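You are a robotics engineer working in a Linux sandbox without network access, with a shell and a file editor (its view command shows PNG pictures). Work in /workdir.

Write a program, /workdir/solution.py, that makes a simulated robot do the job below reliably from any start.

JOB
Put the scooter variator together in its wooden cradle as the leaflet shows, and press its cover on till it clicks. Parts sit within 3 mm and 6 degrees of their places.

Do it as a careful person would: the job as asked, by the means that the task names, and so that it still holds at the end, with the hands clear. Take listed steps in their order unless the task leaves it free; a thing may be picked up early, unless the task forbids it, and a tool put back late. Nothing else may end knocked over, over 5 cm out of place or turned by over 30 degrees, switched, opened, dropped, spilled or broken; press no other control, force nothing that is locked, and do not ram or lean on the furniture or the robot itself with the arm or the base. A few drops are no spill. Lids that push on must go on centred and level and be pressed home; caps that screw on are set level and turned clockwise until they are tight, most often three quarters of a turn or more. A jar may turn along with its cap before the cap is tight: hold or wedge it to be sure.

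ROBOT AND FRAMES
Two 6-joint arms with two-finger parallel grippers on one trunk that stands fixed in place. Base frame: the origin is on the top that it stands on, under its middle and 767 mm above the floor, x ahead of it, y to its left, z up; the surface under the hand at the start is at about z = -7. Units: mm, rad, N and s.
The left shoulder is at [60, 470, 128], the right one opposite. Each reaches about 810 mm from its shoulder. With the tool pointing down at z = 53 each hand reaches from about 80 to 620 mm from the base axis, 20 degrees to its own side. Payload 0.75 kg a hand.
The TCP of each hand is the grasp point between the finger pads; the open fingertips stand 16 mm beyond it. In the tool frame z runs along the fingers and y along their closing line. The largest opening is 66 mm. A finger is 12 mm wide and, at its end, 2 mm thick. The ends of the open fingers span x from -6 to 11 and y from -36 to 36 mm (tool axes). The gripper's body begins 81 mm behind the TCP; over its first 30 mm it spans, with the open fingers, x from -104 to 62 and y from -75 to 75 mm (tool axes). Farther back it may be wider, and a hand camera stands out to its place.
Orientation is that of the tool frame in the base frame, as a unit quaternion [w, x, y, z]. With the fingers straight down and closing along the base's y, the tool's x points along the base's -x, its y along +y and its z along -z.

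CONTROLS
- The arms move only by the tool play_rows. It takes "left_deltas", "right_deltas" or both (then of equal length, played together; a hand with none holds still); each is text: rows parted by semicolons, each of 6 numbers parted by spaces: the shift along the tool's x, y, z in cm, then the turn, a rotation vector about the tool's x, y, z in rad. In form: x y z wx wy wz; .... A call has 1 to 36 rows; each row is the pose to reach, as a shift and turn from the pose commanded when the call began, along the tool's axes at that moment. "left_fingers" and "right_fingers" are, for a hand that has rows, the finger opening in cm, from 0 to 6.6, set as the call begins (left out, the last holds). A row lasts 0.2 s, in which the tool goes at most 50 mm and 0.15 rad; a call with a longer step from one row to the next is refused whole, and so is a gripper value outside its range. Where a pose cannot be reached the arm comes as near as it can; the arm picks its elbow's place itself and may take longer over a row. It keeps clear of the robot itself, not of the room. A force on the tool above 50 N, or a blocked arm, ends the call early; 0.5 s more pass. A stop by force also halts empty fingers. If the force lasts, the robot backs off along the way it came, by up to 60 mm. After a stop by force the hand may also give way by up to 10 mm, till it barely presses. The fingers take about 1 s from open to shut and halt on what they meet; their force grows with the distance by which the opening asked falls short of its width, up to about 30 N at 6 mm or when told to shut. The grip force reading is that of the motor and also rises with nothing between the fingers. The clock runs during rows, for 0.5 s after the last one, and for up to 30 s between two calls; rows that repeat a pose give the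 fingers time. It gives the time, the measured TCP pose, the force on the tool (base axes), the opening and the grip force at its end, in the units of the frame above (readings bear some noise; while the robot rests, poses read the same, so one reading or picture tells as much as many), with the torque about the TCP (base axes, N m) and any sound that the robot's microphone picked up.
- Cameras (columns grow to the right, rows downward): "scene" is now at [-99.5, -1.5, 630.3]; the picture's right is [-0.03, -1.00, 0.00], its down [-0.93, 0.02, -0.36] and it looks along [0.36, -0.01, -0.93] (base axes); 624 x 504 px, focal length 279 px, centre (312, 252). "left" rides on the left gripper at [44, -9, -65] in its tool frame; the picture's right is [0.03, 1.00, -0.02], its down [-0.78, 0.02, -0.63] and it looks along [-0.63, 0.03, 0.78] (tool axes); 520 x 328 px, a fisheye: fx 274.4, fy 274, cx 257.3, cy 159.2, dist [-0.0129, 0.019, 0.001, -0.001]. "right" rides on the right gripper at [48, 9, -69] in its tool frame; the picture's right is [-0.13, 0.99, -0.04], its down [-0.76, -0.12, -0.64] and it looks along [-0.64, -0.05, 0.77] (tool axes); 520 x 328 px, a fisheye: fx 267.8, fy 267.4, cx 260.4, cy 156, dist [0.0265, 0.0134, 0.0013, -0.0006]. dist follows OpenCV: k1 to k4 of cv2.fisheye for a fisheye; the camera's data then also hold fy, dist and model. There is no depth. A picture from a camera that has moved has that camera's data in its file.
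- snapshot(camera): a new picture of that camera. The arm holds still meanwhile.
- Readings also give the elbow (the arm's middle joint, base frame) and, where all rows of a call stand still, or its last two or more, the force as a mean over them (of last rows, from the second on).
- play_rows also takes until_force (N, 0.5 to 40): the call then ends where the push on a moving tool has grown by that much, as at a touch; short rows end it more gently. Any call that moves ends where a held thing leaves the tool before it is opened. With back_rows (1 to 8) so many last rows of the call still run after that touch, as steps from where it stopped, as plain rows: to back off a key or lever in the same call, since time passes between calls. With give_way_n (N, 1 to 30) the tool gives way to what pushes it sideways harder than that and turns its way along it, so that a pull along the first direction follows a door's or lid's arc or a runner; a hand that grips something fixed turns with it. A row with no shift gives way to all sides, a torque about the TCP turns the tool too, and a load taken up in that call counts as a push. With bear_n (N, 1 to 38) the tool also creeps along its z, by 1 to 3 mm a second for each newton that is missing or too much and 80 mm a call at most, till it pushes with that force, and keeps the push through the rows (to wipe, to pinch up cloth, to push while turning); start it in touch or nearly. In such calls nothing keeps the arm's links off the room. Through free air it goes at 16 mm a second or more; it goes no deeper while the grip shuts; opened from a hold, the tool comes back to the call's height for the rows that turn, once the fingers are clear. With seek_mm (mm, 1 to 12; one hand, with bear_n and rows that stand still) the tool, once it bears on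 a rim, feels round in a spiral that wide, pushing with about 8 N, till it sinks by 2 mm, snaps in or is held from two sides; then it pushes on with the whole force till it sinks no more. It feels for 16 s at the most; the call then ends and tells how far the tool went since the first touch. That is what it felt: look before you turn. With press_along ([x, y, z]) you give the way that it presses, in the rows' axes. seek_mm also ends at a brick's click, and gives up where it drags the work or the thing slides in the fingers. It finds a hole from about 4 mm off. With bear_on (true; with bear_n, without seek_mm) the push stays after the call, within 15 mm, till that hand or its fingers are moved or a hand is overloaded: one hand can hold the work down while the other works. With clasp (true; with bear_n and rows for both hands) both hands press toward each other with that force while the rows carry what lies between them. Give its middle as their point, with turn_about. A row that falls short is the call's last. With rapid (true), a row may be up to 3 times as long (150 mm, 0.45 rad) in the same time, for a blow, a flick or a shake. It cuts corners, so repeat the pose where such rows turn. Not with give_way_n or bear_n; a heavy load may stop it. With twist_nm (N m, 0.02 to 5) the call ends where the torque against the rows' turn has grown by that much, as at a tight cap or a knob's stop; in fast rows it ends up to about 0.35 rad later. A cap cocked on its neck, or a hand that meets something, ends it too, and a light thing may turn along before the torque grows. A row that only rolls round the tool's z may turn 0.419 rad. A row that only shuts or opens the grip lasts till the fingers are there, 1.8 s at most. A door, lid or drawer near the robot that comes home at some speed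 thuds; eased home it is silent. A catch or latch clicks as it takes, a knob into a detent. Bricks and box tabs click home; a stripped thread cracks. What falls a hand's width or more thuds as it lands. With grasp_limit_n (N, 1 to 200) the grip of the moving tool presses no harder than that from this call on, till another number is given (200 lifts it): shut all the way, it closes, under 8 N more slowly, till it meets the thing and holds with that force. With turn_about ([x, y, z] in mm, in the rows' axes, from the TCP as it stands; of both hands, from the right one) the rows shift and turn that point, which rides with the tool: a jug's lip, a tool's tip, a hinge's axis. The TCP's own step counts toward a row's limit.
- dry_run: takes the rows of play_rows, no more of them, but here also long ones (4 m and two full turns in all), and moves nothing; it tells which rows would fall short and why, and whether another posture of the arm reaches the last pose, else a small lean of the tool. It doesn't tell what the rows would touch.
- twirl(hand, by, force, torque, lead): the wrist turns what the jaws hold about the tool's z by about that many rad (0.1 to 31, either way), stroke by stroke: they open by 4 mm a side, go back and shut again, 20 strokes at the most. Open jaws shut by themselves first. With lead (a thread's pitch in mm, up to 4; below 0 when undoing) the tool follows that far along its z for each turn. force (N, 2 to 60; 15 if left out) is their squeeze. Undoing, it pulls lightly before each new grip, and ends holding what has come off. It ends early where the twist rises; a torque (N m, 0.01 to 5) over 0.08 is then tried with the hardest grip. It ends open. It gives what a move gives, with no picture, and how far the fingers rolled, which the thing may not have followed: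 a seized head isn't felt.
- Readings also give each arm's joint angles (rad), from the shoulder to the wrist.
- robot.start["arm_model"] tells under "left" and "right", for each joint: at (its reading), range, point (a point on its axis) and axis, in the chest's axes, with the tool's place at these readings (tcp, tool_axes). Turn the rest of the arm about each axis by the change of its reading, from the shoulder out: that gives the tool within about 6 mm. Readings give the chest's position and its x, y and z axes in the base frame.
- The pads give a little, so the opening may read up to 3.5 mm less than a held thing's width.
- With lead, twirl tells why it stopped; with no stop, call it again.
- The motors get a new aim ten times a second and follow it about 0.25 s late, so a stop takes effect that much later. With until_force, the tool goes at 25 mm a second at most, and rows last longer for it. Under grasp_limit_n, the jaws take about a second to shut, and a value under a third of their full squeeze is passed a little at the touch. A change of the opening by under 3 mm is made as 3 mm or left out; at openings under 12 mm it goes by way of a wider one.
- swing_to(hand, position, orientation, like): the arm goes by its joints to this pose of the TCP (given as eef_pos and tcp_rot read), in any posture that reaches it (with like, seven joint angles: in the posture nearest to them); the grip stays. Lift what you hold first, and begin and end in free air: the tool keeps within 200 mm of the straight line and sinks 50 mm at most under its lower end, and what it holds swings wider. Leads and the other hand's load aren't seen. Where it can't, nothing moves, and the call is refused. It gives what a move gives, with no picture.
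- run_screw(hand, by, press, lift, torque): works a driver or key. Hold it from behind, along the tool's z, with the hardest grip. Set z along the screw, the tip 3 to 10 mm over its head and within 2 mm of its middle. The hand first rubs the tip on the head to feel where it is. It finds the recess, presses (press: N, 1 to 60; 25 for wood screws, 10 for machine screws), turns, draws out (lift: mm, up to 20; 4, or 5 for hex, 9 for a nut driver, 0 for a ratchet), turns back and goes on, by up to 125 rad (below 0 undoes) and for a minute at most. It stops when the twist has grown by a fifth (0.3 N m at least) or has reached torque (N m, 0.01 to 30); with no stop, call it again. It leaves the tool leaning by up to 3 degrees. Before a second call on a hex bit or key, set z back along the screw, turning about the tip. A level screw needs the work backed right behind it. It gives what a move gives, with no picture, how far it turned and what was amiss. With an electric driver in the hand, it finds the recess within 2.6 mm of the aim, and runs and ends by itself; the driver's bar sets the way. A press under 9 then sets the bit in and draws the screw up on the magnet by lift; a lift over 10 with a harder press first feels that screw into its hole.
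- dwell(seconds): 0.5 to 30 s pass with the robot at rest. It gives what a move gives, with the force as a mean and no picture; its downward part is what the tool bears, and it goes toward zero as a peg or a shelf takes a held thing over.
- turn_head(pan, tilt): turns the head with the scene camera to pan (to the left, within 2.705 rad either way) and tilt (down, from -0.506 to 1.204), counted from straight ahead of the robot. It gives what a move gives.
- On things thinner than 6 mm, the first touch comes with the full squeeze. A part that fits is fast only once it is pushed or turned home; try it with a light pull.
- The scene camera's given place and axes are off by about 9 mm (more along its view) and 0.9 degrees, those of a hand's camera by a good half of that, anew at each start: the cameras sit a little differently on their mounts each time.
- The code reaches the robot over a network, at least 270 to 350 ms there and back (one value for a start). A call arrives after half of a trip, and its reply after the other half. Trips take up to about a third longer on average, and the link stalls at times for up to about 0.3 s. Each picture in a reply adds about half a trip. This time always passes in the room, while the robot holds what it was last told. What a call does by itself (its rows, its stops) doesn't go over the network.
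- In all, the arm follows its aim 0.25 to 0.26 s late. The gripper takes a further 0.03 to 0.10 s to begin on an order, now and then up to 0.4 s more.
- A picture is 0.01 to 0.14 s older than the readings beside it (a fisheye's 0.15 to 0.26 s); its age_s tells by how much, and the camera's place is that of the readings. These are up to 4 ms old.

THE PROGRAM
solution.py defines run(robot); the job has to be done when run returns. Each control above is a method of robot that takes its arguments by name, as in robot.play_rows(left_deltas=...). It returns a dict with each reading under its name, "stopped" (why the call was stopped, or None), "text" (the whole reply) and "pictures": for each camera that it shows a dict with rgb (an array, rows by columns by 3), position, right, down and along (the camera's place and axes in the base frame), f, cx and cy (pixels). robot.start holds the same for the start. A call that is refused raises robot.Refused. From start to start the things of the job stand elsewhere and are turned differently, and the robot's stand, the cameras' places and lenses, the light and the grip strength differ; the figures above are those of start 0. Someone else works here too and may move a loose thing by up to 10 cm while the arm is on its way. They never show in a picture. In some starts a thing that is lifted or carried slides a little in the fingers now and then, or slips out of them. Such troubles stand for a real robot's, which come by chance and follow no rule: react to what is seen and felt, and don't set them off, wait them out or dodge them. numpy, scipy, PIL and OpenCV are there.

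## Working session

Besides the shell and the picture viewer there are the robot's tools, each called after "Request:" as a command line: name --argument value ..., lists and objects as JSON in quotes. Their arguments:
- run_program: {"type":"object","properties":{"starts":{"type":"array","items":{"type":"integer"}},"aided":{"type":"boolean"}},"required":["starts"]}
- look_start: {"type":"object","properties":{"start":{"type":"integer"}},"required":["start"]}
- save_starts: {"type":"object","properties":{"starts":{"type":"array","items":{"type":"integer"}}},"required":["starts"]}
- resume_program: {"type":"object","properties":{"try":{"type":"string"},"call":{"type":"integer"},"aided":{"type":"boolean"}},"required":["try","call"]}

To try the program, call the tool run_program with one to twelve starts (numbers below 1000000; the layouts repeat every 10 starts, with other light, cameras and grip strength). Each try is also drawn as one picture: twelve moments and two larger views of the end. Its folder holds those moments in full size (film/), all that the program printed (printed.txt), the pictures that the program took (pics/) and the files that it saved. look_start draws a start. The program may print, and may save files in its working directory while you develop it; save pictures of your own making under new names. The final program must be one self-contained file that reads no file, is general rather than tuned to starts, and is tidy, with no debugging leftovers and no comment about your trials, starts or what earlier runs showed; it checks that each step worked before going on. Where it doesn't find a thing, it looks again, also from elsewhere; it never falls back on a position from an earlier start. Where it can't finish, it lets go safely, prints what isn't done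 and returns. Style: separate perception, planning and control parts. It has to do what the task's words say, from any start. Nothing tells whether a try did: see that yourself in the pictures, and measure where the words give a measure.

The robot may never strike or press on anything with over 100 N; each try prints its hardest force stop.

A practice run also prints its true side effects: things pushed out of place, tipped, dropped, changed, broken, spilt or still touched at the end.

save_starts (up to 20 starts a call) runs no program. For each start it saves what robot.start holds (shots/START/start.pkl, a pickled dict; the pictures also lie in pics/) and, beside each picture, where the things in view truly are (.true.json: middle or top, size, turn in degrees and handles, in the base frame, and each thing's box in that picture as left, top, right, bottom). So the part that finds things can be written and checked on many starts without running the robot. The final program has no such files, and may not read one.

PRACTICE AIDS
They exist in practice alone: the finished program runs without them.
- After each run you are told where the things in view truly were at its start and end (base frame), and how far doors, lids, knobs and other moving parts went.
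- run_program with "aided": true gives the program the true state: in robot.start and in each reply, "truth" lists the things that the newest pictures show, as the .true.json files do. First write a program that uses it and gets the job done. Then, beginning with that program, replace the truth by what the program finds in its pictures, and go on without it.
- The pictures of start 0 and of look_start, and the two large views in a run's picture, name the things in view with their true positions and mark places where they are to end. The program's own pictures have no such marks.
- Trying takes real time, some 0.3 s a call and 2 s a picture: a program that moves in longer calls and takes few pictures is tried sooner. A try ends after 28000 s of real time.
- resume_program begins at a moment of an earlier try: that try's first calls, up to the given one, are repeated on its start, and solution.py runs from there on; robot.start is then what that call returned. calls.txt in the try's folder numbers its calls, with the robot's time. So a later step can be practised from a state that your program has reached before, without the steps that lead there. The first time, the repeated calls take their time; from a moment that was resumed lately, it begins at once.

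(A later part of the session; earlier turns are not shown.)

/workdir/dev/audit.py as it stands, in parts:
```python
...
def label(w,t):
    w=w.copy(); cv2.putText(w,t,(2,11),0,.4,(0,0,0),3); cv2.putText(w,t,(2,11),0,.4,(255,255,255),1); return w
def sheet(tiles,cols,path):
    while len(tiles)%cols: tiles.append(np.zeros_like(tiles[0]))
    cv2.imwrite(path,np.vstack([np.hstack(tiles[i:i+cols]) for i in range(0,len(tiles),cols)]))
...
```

View /tmp/audit_161.png

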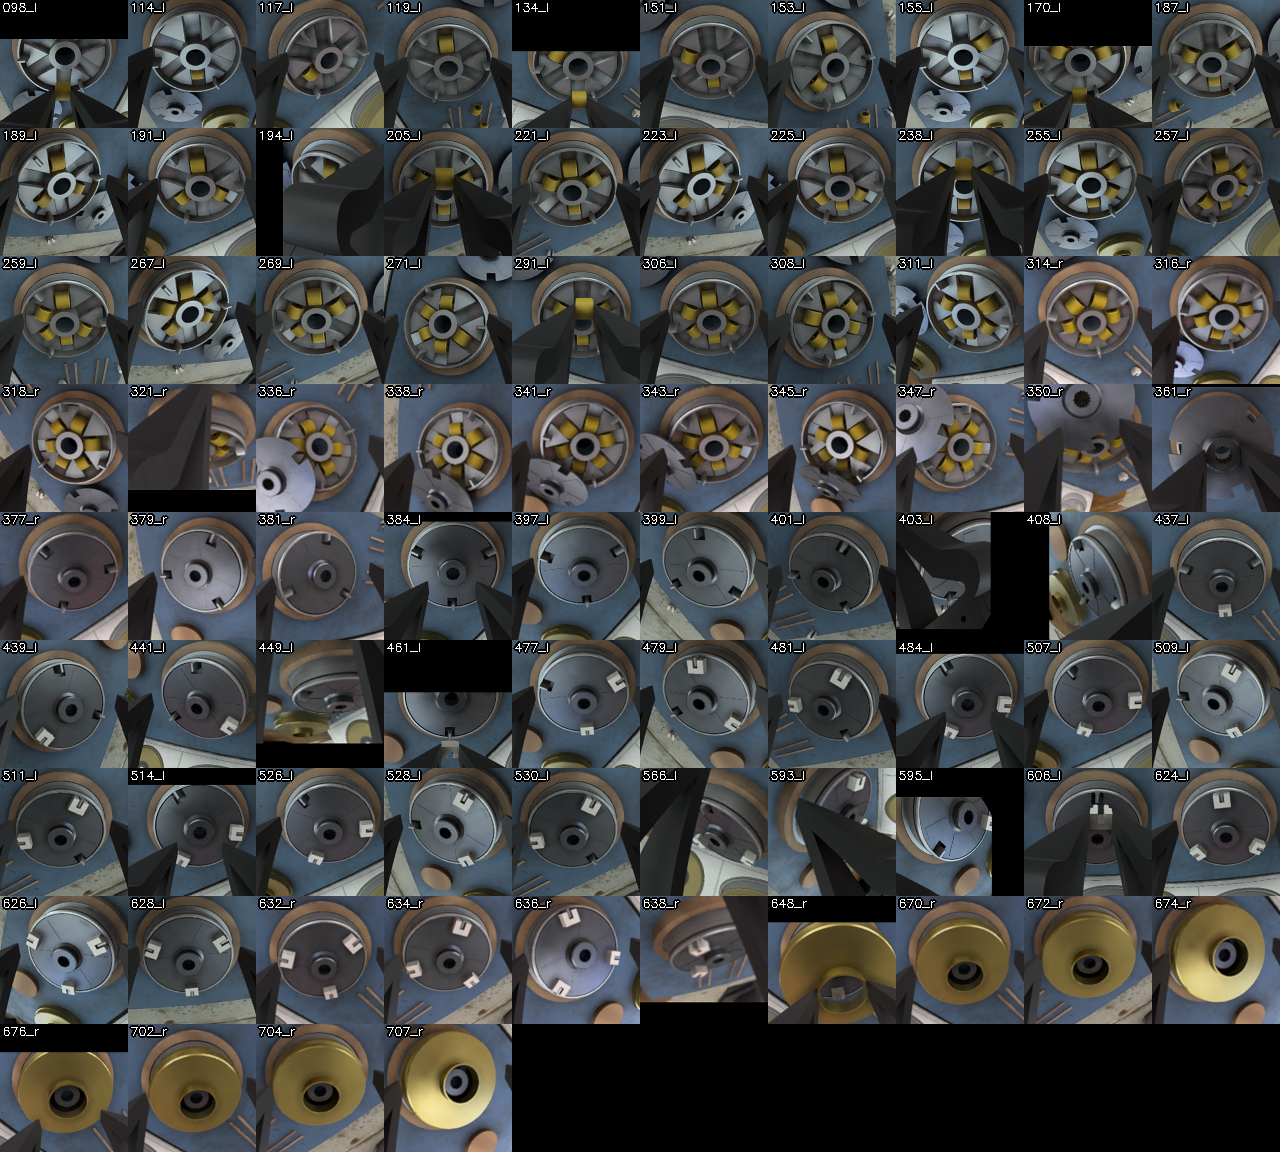

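View /tmp/audit_164.png

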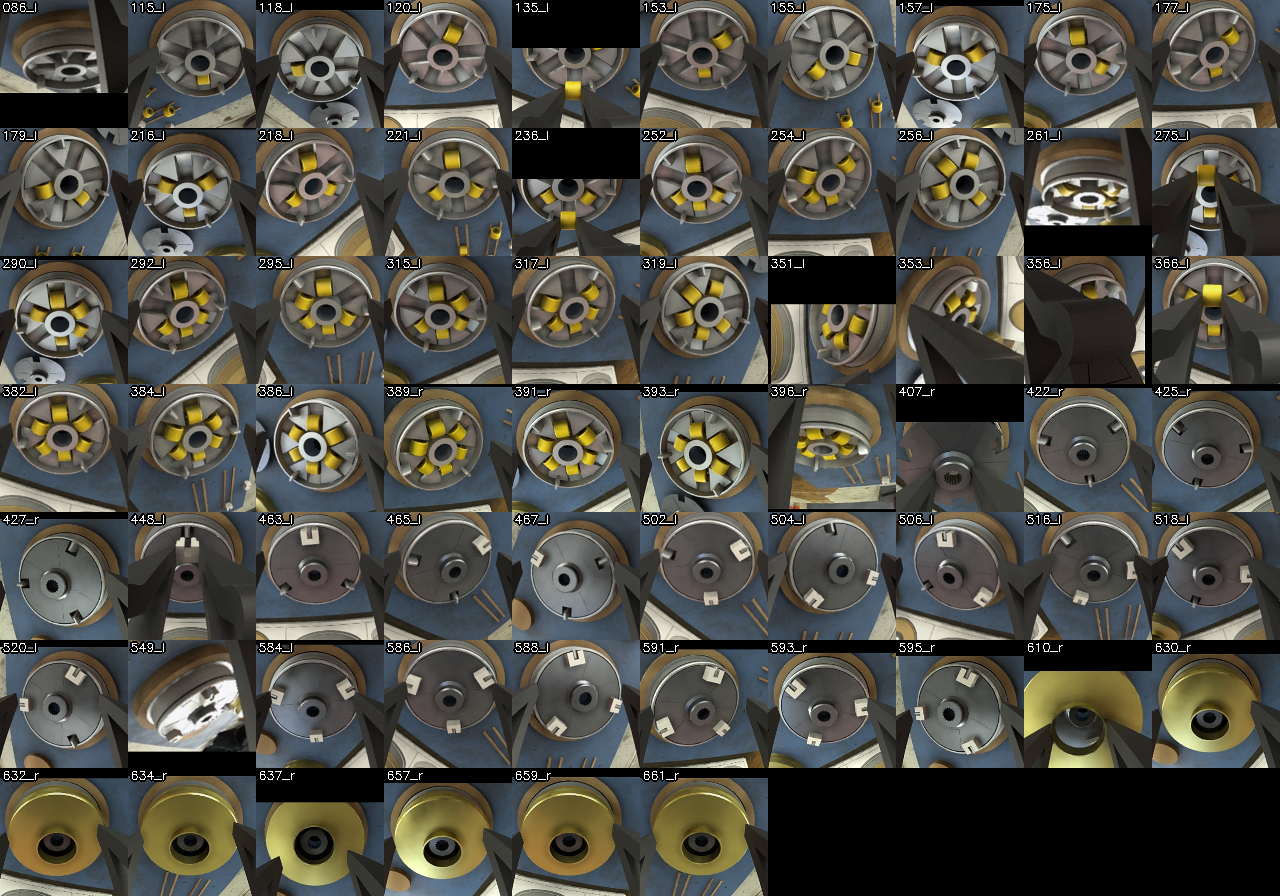

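View /tmp/audit_165.png

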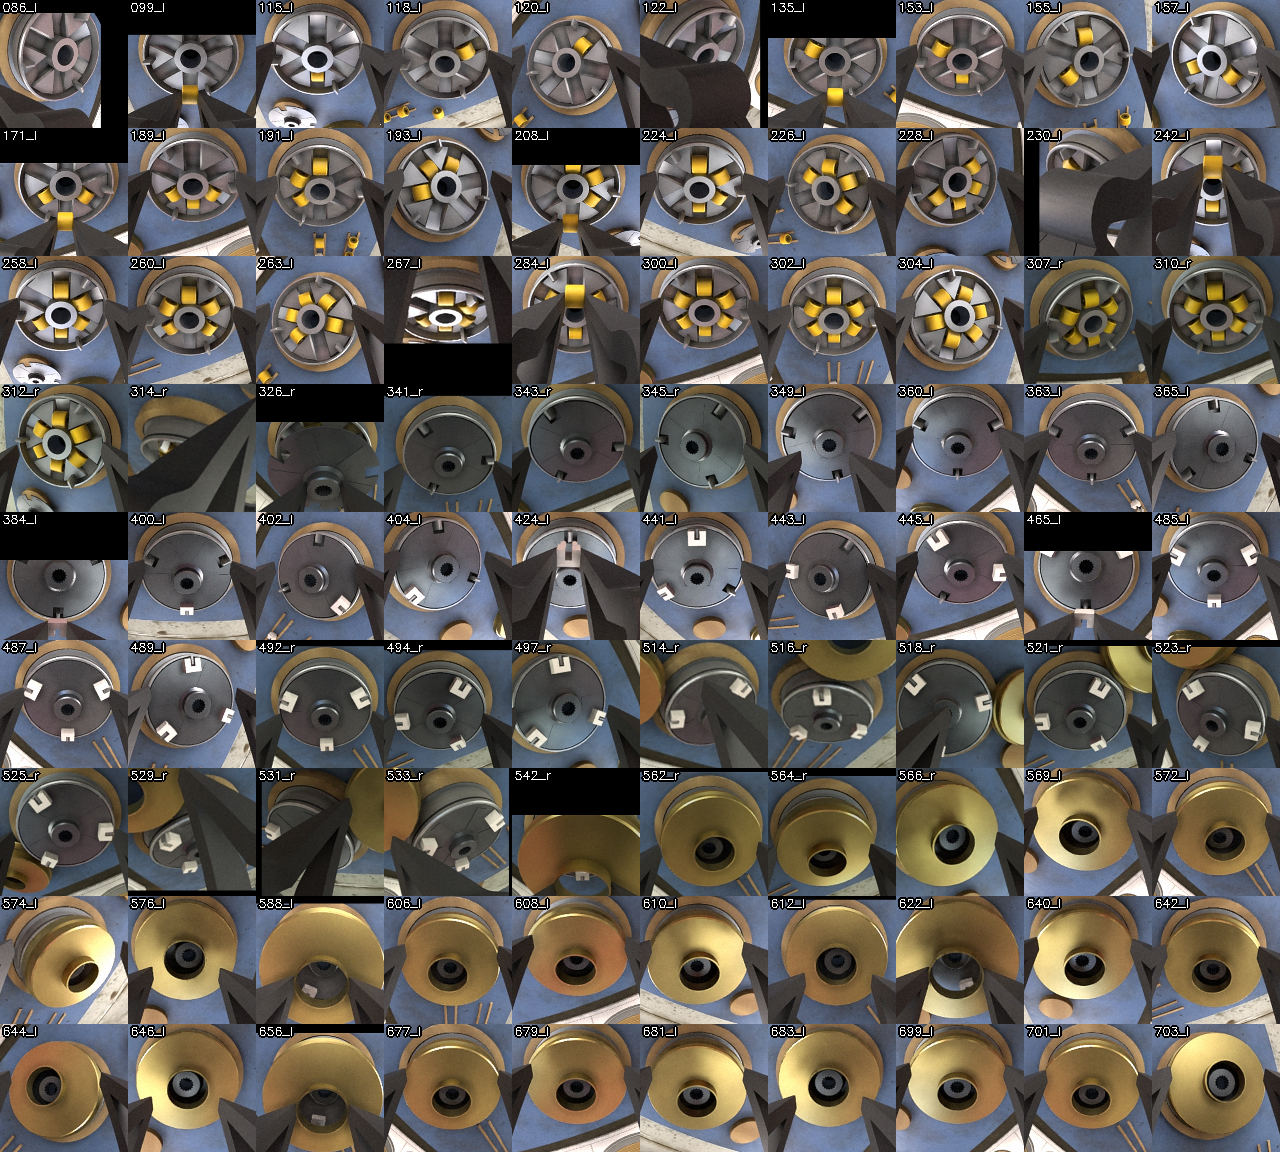

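```bash
cd /workdir && sed -n 1621,1782p solution.py; for s in 161 164 165; do d=runs/044_start$s; n=$(awk '/swing_to/{c++; if(c==3){print k; exit}} /snapshot/{k++}' $d/calls.txt); echo "$s: stop after snapshot $n:" $(ls $d/pics/*.png | xargs -n1 basename | grep -v ^000 | sed -n "$((n-1)),$((n+4))p"); done
```

```text
class Arm:
    """Moves one hand through true tool poses.

    Friction makes each joint trail its aim by a nearly fixed angle, so the aims lead the wanted
    angles by that much; the leads are learnt from where the joints come to rest.
    """

    def __init__(self, robot, hand):
        self.robot, self.hand, self.rig = robot, hand, Rig(robot.start, hand)
        self.chain = self.rig.chain
        self.sag, self.slack = np.array([0, 12, 6, 0, 0, 0]) / 1000, np.array([2.5, 12, 8, 2, 2.5, 2]) / 1000
        self.load, self.heard_click = None, False
        self.read(robot.start)
        self.aim = self.joints

    @property
    def pose(self):
        return self.rig.tool_pose(self.joints)

    @property
    def axes(self):
        """Outward, to the left and up, as seen from the arm."""
        return turn(Z, -self.joints[0])[:3, :3]

    @property
    def upward_force(self):
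        return self.reply[f"{self.hand}_wrist_force"][2]

    def call(self, control, **arguments):
        """Uses one of the robot's controls, and listens for a click."""
        try:
            reply = control(**arguments)
        except self.robot.Refused as refusal:
            raise Setback(f"the {self.hand} arm refused: {refusal}") from None
        self.heard_click |= any(word in str(reply.get("heard")) for word in ("snap", "click"))
        return reply

    def read(self, reply):
        """Takes in a reply; the joint angles are sharpened with the finer readings of the tool."""
        self.reply, self.opening = reply, reply[f"{self.hand}_gripper_width"]
        joints = np.array(reply[f"{self.hand}_joint angles"])[self.chain.used] * self.chain.signs
        rotation = Rotation.from_quat(np.roll(reply[f"{self.hand}_tcp_rot"], -1)).as_matrix()
        to_tool, noise = inverse(self.chain.forward(joints)), np.repeat([0.1, 0.0007], 3)
        miss = untwist(to_tool @ pose_of(rotation, reply[f"{self.hand}_eef_pos"])) / noise
        nudges = np.eye(6) * 0.0005
        slopes = np.array([untwist(to_tool @ self.chain.forward(joints + nudge)) for nudge in nudges]) / noise
        self.joints = joints + nudges @ np.linalg.solve(slopes @ slopes.T + np.eye(6), slopes @ miss)

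    def anchor(self):
        """Commands the present pose outright, so that later rows count from a known pose."""
        self.aim, pose = self.joints, self.chain.forward(self.joints)
        orientation = np.roll(Rotation.from_matrix(pose[:3, :3]).as_quat(), 1)
        posture = [float(angle) for angle in self.reply[f"{self.hand}_joint angles"]]
        self.read(self.call(self.robot.swing_to, hand=self.hand, position=pose[:3, 3].tolist(),
                            orientation=orientation.tolist(), like=posture))

    def play(self, aims, opening=None):
        """Plays joint aims as rows; steps that are too long for one row are divided."""
        rows = []
        for before, after in itertools.pairwise([self.aim, *aims]):
            step = untwist(inverse(self.chain.forward(before)) @ self.chain.forward(after))
            rows += list(np.linspace(before, after, int(max(length(step[:3]) / 48, length(step[3:]) / 0.146)) + 2)[1:])
        options = {} if opening is None else {f"{self.hand}_fingers": float(np.clip(opening, 0, WIDE)) / 10}
        for batch in np.array_split(rows, (len(rows) + 35) // 36):
            to_tool = inverse(self.chain.forward(self.aim))
            steps = [untwist(to_tool @ self.chain.forward(aim)) / (10, 10, 10, 1, 1, 1) for aim in batch]
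            options[f"{self.hand}_deltas"] = "; ".join(" ".join(f"{v:.6f}" for v in step) for step in steps)
            self.read(self.call(self.robot.play_rows, **options))
            self.aim = batch[-1]
            if self.reply["stopped"] or "out of reach" in self.reply["text"]:
                reason = self.reply["stopped"] or "a pose was out of reach"
                if "left the tool" in reason:
                    self.load = None
                self.anchor()
                raise Setback(f"the {self.hand} arm stopped: {reason}")

    def follow(self, poses, opening=None):
        """Goes through poses in free air, a row each."""
        reached, ways, aims = self.joints, np.zeros(6), []
        for pose in poses:
            step = self.rig.joints_for(pose) - reached
            moving = np.abs(step) > 0.001
            reached, ways = reached + step * moving, np.where(moving, np.sign(step), ways)
            aims.append(reached - self.sag + ways * self.slack)
        self.play(aims + aims[-1:], opening)
        miss = np.clip(self.joints - aims[-1] - self.sag + ways * self.slack, -0.012, 0.012) * np.abs(ways)
        self.sag += miss * (0.1, 0.5, 0.4, 0.1, 0.1, 0.1)
        self.slack = np.maximum(self.slack - 0.1 * miss * ways, 0)

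    def rise(self, height, step=7):
        self.follow(straight(self.pose, shift(z=height) @ self.pose, step))

    def nudge(self, move):
        """Shifts the command; unlike a change of its orientation, that hardly shakes the hand."""
        self.play([self.chain.solve(shift(*move) @ self.chain.forward(self.aim))])

    def creep(self, point, goal, step=2.5):
        """Lowers a point of the tool frame to goal in small steps, steering it along the plumb line.

        Ends early where the hand is held up with a few newtons; returns the height left.
        """
        axes = self.axes
        miss, free_forces = axes @ (apply(self.pose, point) - goal), [8.0]
        side, level = np.sign(self.aim[0] - self.joints[0]), miss[2]
        for _ in range(int(level / step) + 12):
            if miss[2] < 0.5:
                break
            stride = min(step, max(level, 0))
            level -= stride
            sideways = -0.6 * miss[1] * (abs(miss[1]) > 0.25)
            if sideways * side < 0:
                side, sideways = -side, sideways - side
            sink = np.clip(0.6 * (miss[2] - level) + 0.4 * stride, 1.1, 1.3 * step)
            self.nudge(axes.T @ np.clip((-0.35 * miss[0], sideways, -sink), -10, 10))
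            before, miss = miss[2], axes @ (apply(self.pose, point) - goal)
            if before - miss[2] > 0.6 * sink:
                free_forces.append(self.upward_force)
            elif self.upward_force > max(2.0, np.median(free_forces)) + 4.5:
                break
        return miss[2]

    def sidle(self, point, goal):
        """Turns at the waist alone, which keeps the height, till a point of the tool frame is abreast of goal."""
        for _ in range(4):
            left = (goal - apply(self.pose, point)) @ self.axes[1]
            if abs(left) < 0.6:
                break
            self.nudge(np.sign(left) * max(abs(left), 1.1) * self.axes[1])

    def draw(self, unladen):
        """Pulls lightly upward till nothing holds the load back; unladen is the force read on a free rise."""
        self.rise(9, 3)
        for _ in range(40):
            if self.upward_force > unladen - 3.5:
                self.rise(6, 3)
                if self.upward_force > unladen - 3.5:
                    return True
            self.read(self.call(self.robot.dwell, seconds=10))
        return False

    def press(self, most=40.0):
        """Pushes straight down, harder and harder, till just after a click is heard."""
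        for _ in range(30):
            if length(self.reply[f"{self.hand}_wrist_force"]) > most:
                break
            last = self.heard_click
            self.nudge(-2.5 * Z)
            if last:
                break
        for _ in range(30):
            if self.upward_force < 8:
                break
            self.nudge(min(6.0, self.upward_force / 4) * Z)

    def set_fingers(self, opening):
        self.play([self.aim], opening)

    def look(self):
        picture = self.call(self.robot.snapshot, camera=self.hand)["pictures"][self.hand]
        return View(picture, self.rig, self.joints, self.opening)


161: stop after snapshot 72: 318_right.png 321_right.png 336_right.png 338_right.png 341_right.png 343_right.png
164: stop after snapshot 42: 157_left.png 160_left.png 175_left.png 177_left.png 179_left.png 182_left.png
165: stop after snapshot 101: 497_right.png 500_right.png 514_right.png 516_right.png 518_right.png 521_right.png
```

```bash
cd /workdir && dev/py - <<'EOF'
import cv2, numpy as np, glob, os
from audit import *
d='runs/044_start164/pics/'
names=[os.path.basename(f)[:-4] for f in sorted(glob.glob(d+'*.png'))]
sel=[n for n in names if 158<int(n[:3])<205 and int(n[:3]) not in (175,177,179)]+[n for n in names if 295<int(n[:3])<314]+[n for n in names if 319<int(n[:3])<335][:3]+[n for n in names if 506<int(n[:3])<515][:2]+[n for n in names if 520<int(n[:3])<530][:2]
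print(sel)
sheet([label(cv2.resize(cv2.imread(d+n+'.png'),(325,205),interpolation=cv2.INTER_AREA),n) for n in sel],4,'/tmp/ev164.png')
EOF
grep -n -B14 -A3 swing_to runs/044_start164/calls.txt | tail -18
```

```text
['160_left', '182_left', '184_left', '186_left', '188_left', '199_left', '297_left', '299_left', '301_left', '303_left', '322_left', '324_left', '326_left', '508_left', '510_left', '522_left', '524_left']
129-129 250.1 s snapshot
130-130 256.6 s play_rows
131-131 256.9 s snapshot
132-132 261.9 s play_rows
133-133 262.3 s snapshot
134-134 264.1 s play_rows
135-135 265.1 s play_rows
136-136 266.1 s play_rows
137-137 267.2 s play_rows
138-138 268.2 s play_rows
139-139 269.3 s play_rows
140-140 270.3 s play_rows
141-141 271.5 s play_rows
142-142 273.8 s play_rows
143:143 274.9 s swing_to
144-144 276.4 s play_rows
145-145 278.6 s play_rows
146-146 281.6 s play_rows
```

View /tmp/ev164.png

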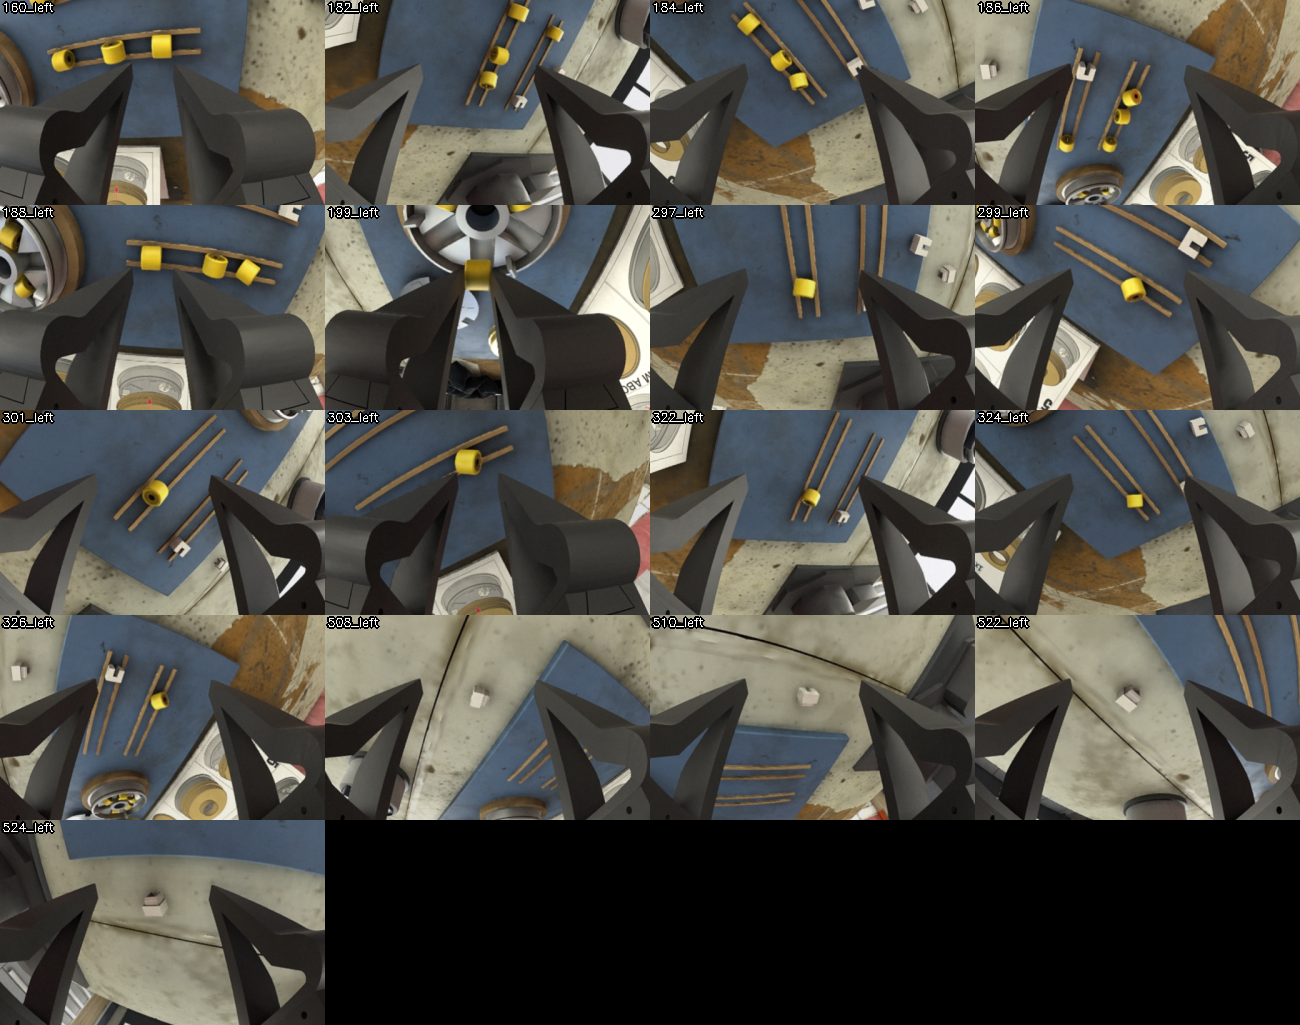

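View /tmp/audit_162.png

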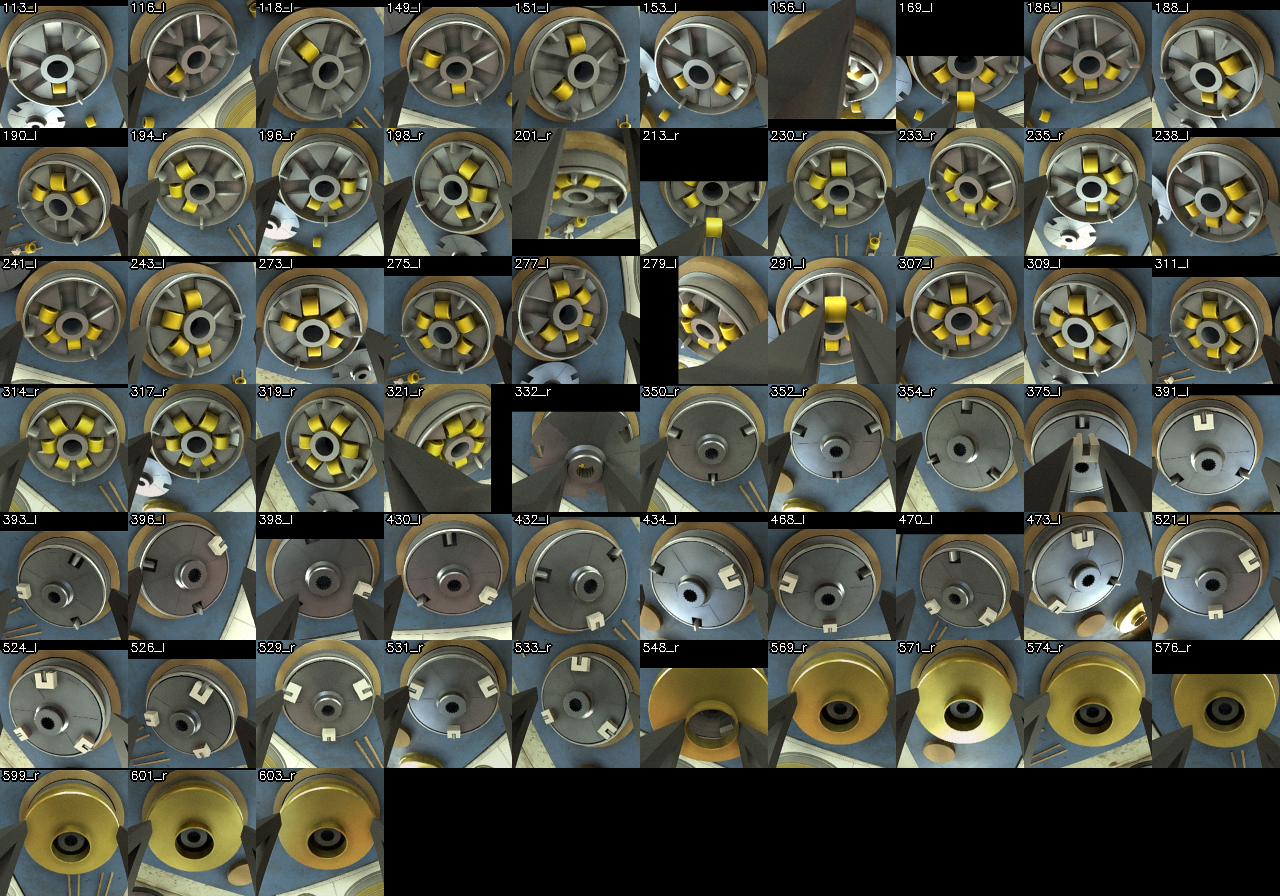

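View /tmp/audit_163.png

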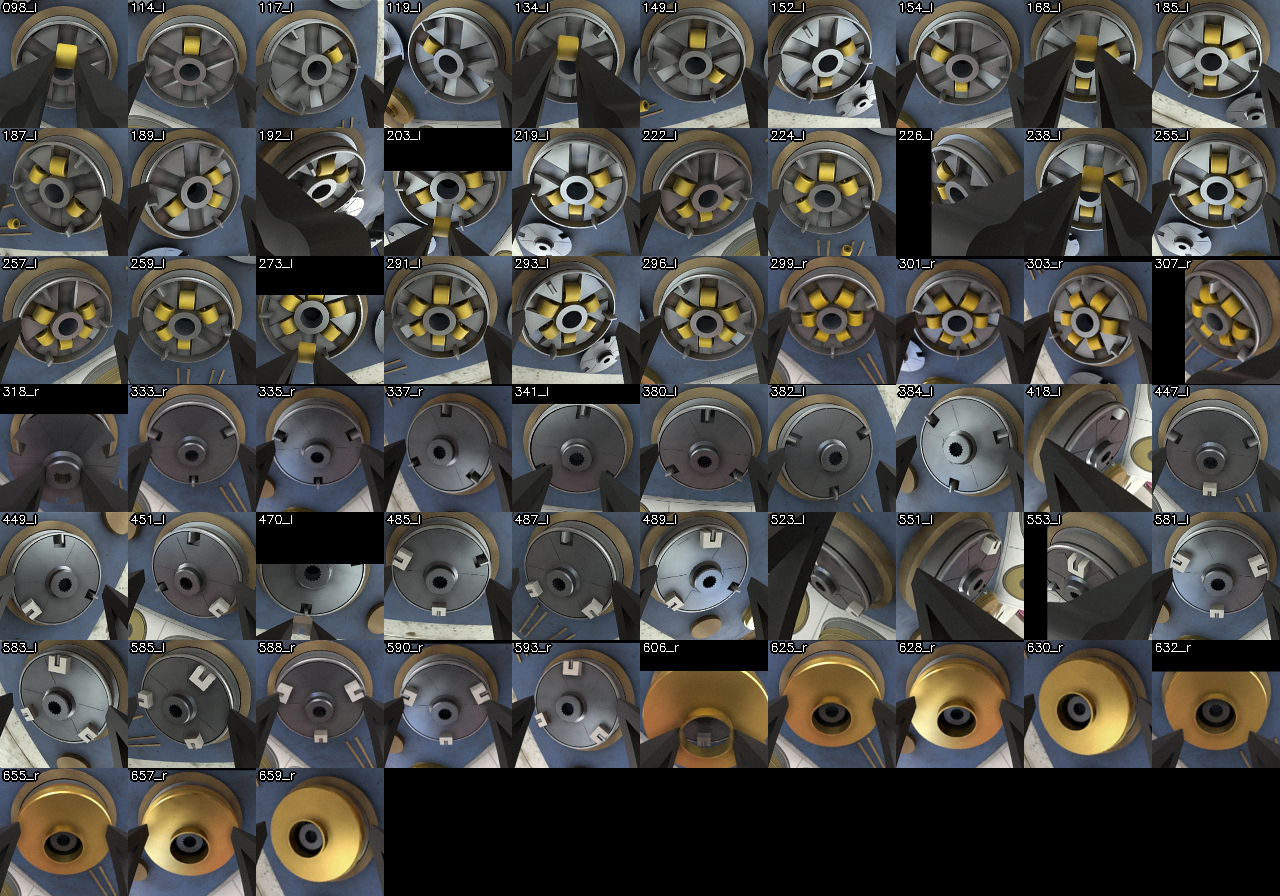

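View /tmp/audit_166.png

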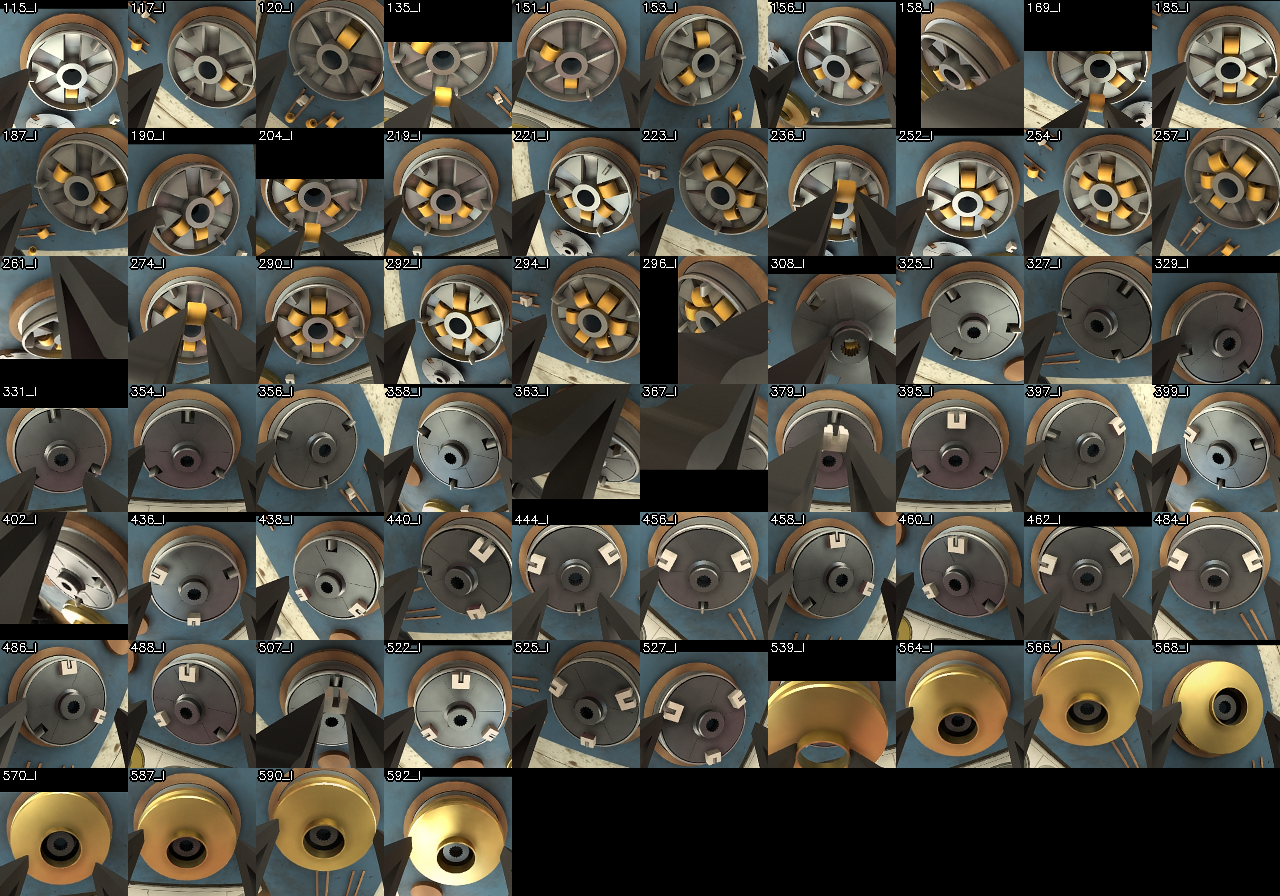

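View /tmp/audit_167.png

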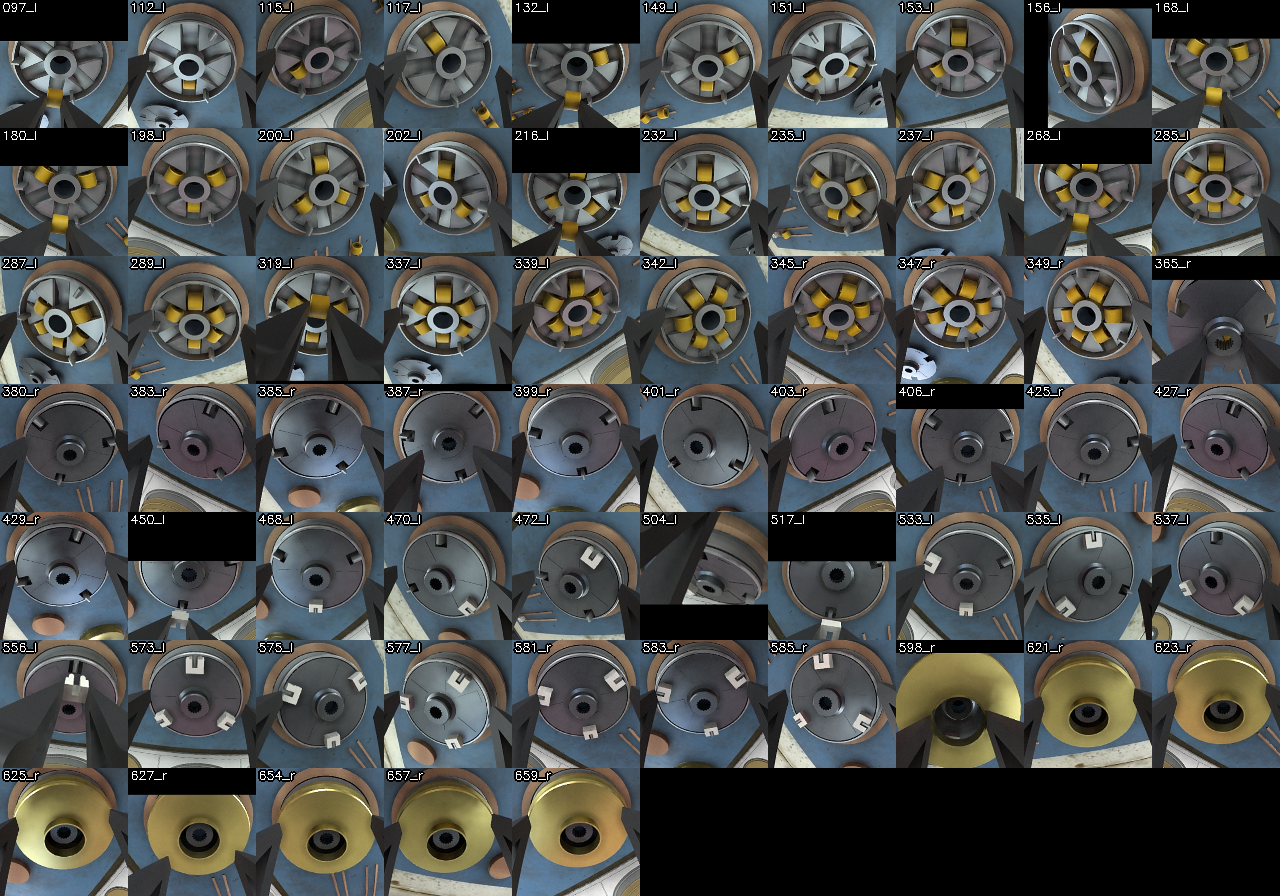

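View /tmp/audit_168.png

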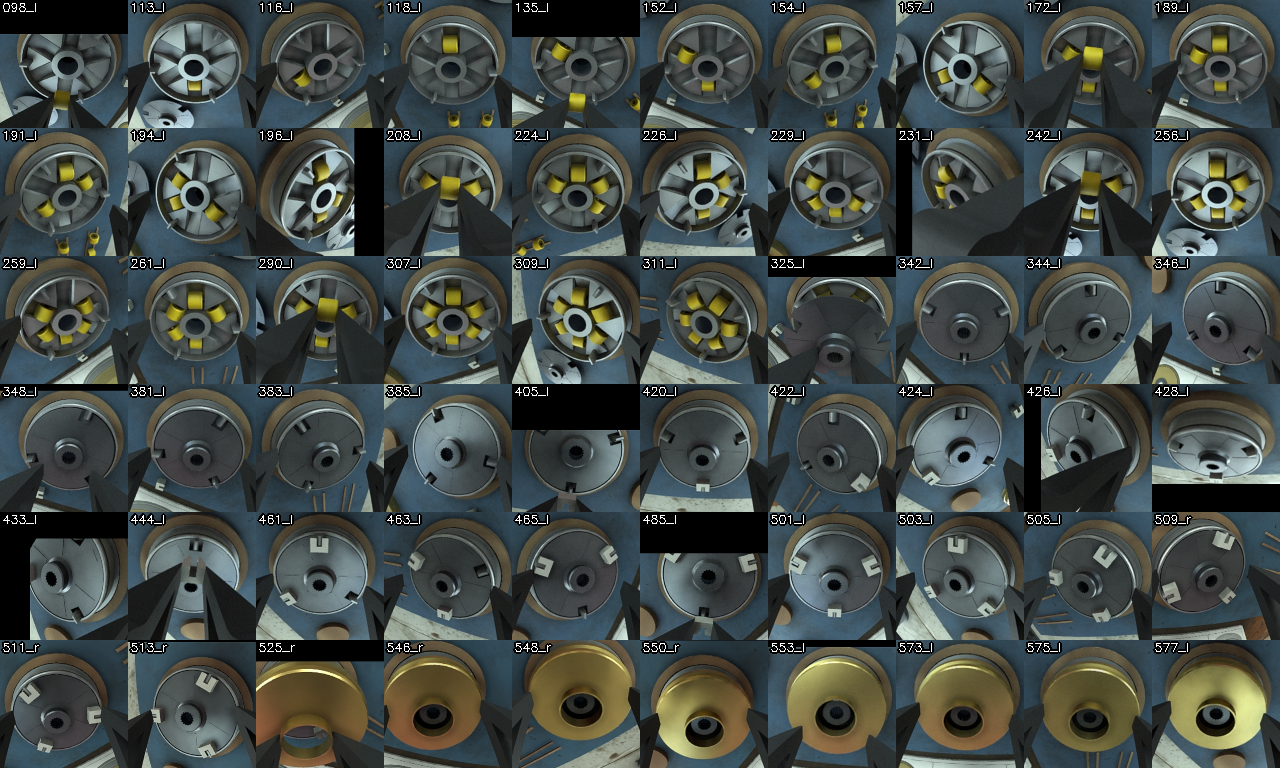

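View /tmp/audit_169.png

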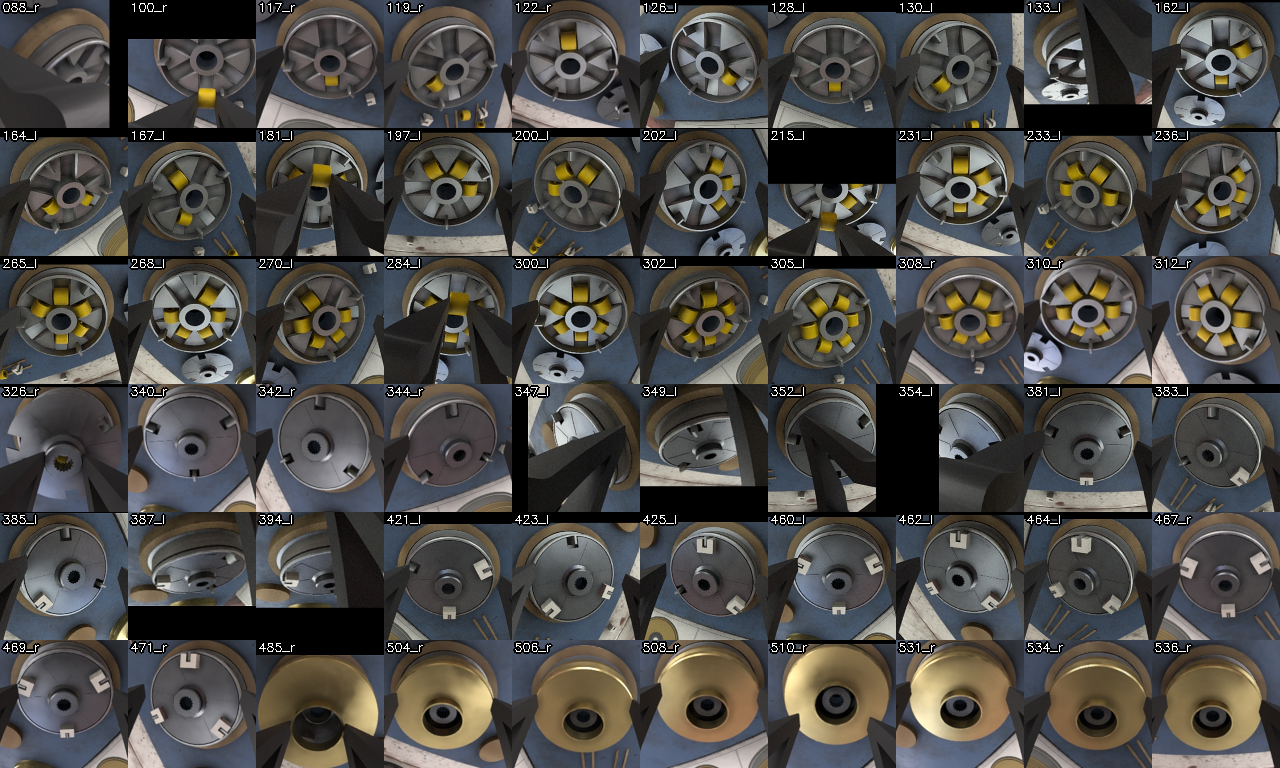

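View /tmp/audit_170.png

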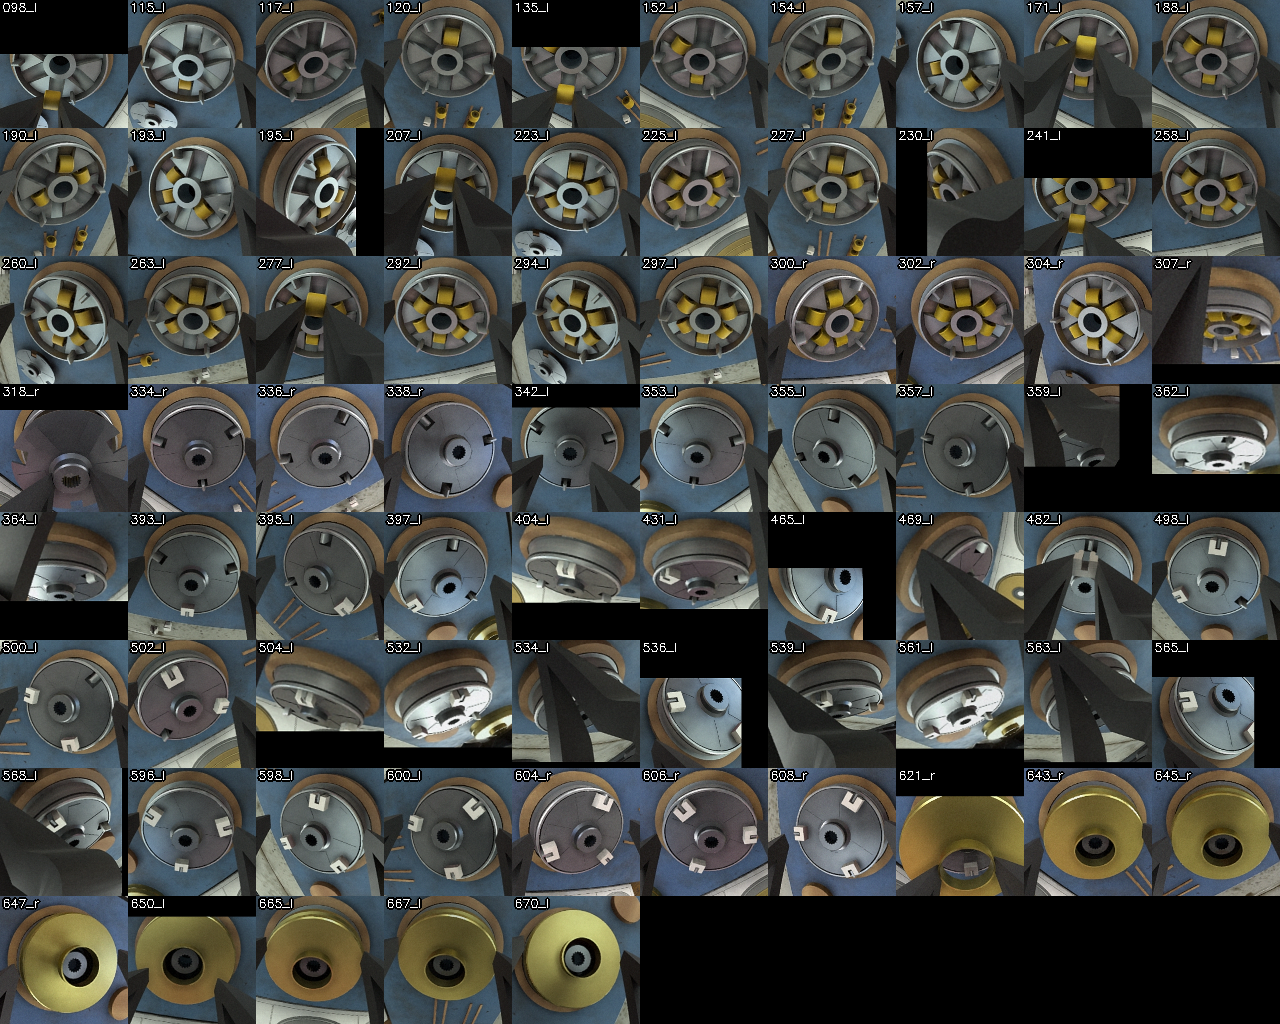

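```bash
cd /workdir && dev/py - <<'EOF'
import cv2, numpy as np, glob
fs=sorted(glob.glob('runs/044_start167/film/*.png'))
ims=[cv2.imread(f) for f in fs]
print(ims[0].shape)
def board(im):
    hsv=cv2.cvtColor(cv2.GaussianBlur(im,(3,3),0),cv2.COLOR_BGR2HSV)
    m=((hsv[...,0]>95)&(hsv[...,0]<120)&(hsv[...,1]>75)&(hsv[...,2]>50)).astype(np.uint8)
    n,l,st,c=cv2.connectedComponentsWithStats(m); k=1+np.argmax(st[1:,4])
    h=cv2.convexHull(cv2.findNonZero((l==k).astype(np.uint8)))
    M=cv2.moments(h); return st[k,:4], (round(M['m10']/M['m00'],1),round(M['m01']/M['m00'],1))
for f,im in zip(fs,ims): print(f.split('/')[-1], *board(im))
(x,y,w,h),_=board(ims[0])
cr=lambda im: cv2.resize(im[y-15:y+h+15,x-15:x+w+15],None,fx=3,fy=3,interpolation=cv2.INTER_CUBIC)
a,b=cr(ims[0]),cr(ims[-1])
top=np.hstack([a,b]); low=np.hstack([cv2.convertScaleAbs(cv2.absdiff(a,b),alpha=3),np.zeros_like(a)])
ends=[cv2.resize(cv2.imread(sorted(glob.glob(f'runs/044_start{s}/film/*.png'))[-1]),(300,242),interpolation=cv2.INTER_AREA) for s in range(161,171)]
cv2.imwrite('/tmp/b167.png',np.vstack([top,low]))
cv2.imwrite('/tmp/ends.png',np.vstack([np.hstack(ends[:5]),np.hstack(ends[5:])]))
EOF
for s in 161 162 163 164 165 166 167 168 169 170; do echo -n "$s dwell $(grep -c dwell runs/044_start$s/calls.txt); "; done; cmp solution.py runs/044_start170/solution.py && echo "solution.py = tested file"
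```

```text
(400, 640, 3)
00_0s.png [219 175 172  85] (297.8, 214.2)
01_43s.png [220 175 167  84] (297.2, 214.1)
02_83s.png [220 196 120  63] (275.2, 224.1)
03_136s.png [220 175 170  84] (298.6, 214.5)
04_195s.png [220 175 170  85] (297.5, 214.1)
05_271s.png [220 175 170  84] (304.2, 216.1)
06_386s.png [219 175 171  86] (299.2, 215.5)
07_550s.png [218 175 172  86] (297.0, 215.0)
08_761s.png [219 176 171  85] (296.6, 215.3)
09_890s.png [219 176 171  85] (296.6, 215.2)
10_1042s.png [219 176 171  85] (296.4, 215.3)
11_1176s.png [218 171 172  91] (297.4, 214.6)
161 dwell 0; 162 dwell 0; 163 dwell 0; 164 dwell 0; 165 dwell 3; 166 dwell 0; 167 dwell 18; 168 dwell 9; 169 dwell 0; 170 dwell 0; solution.py = tested file
```

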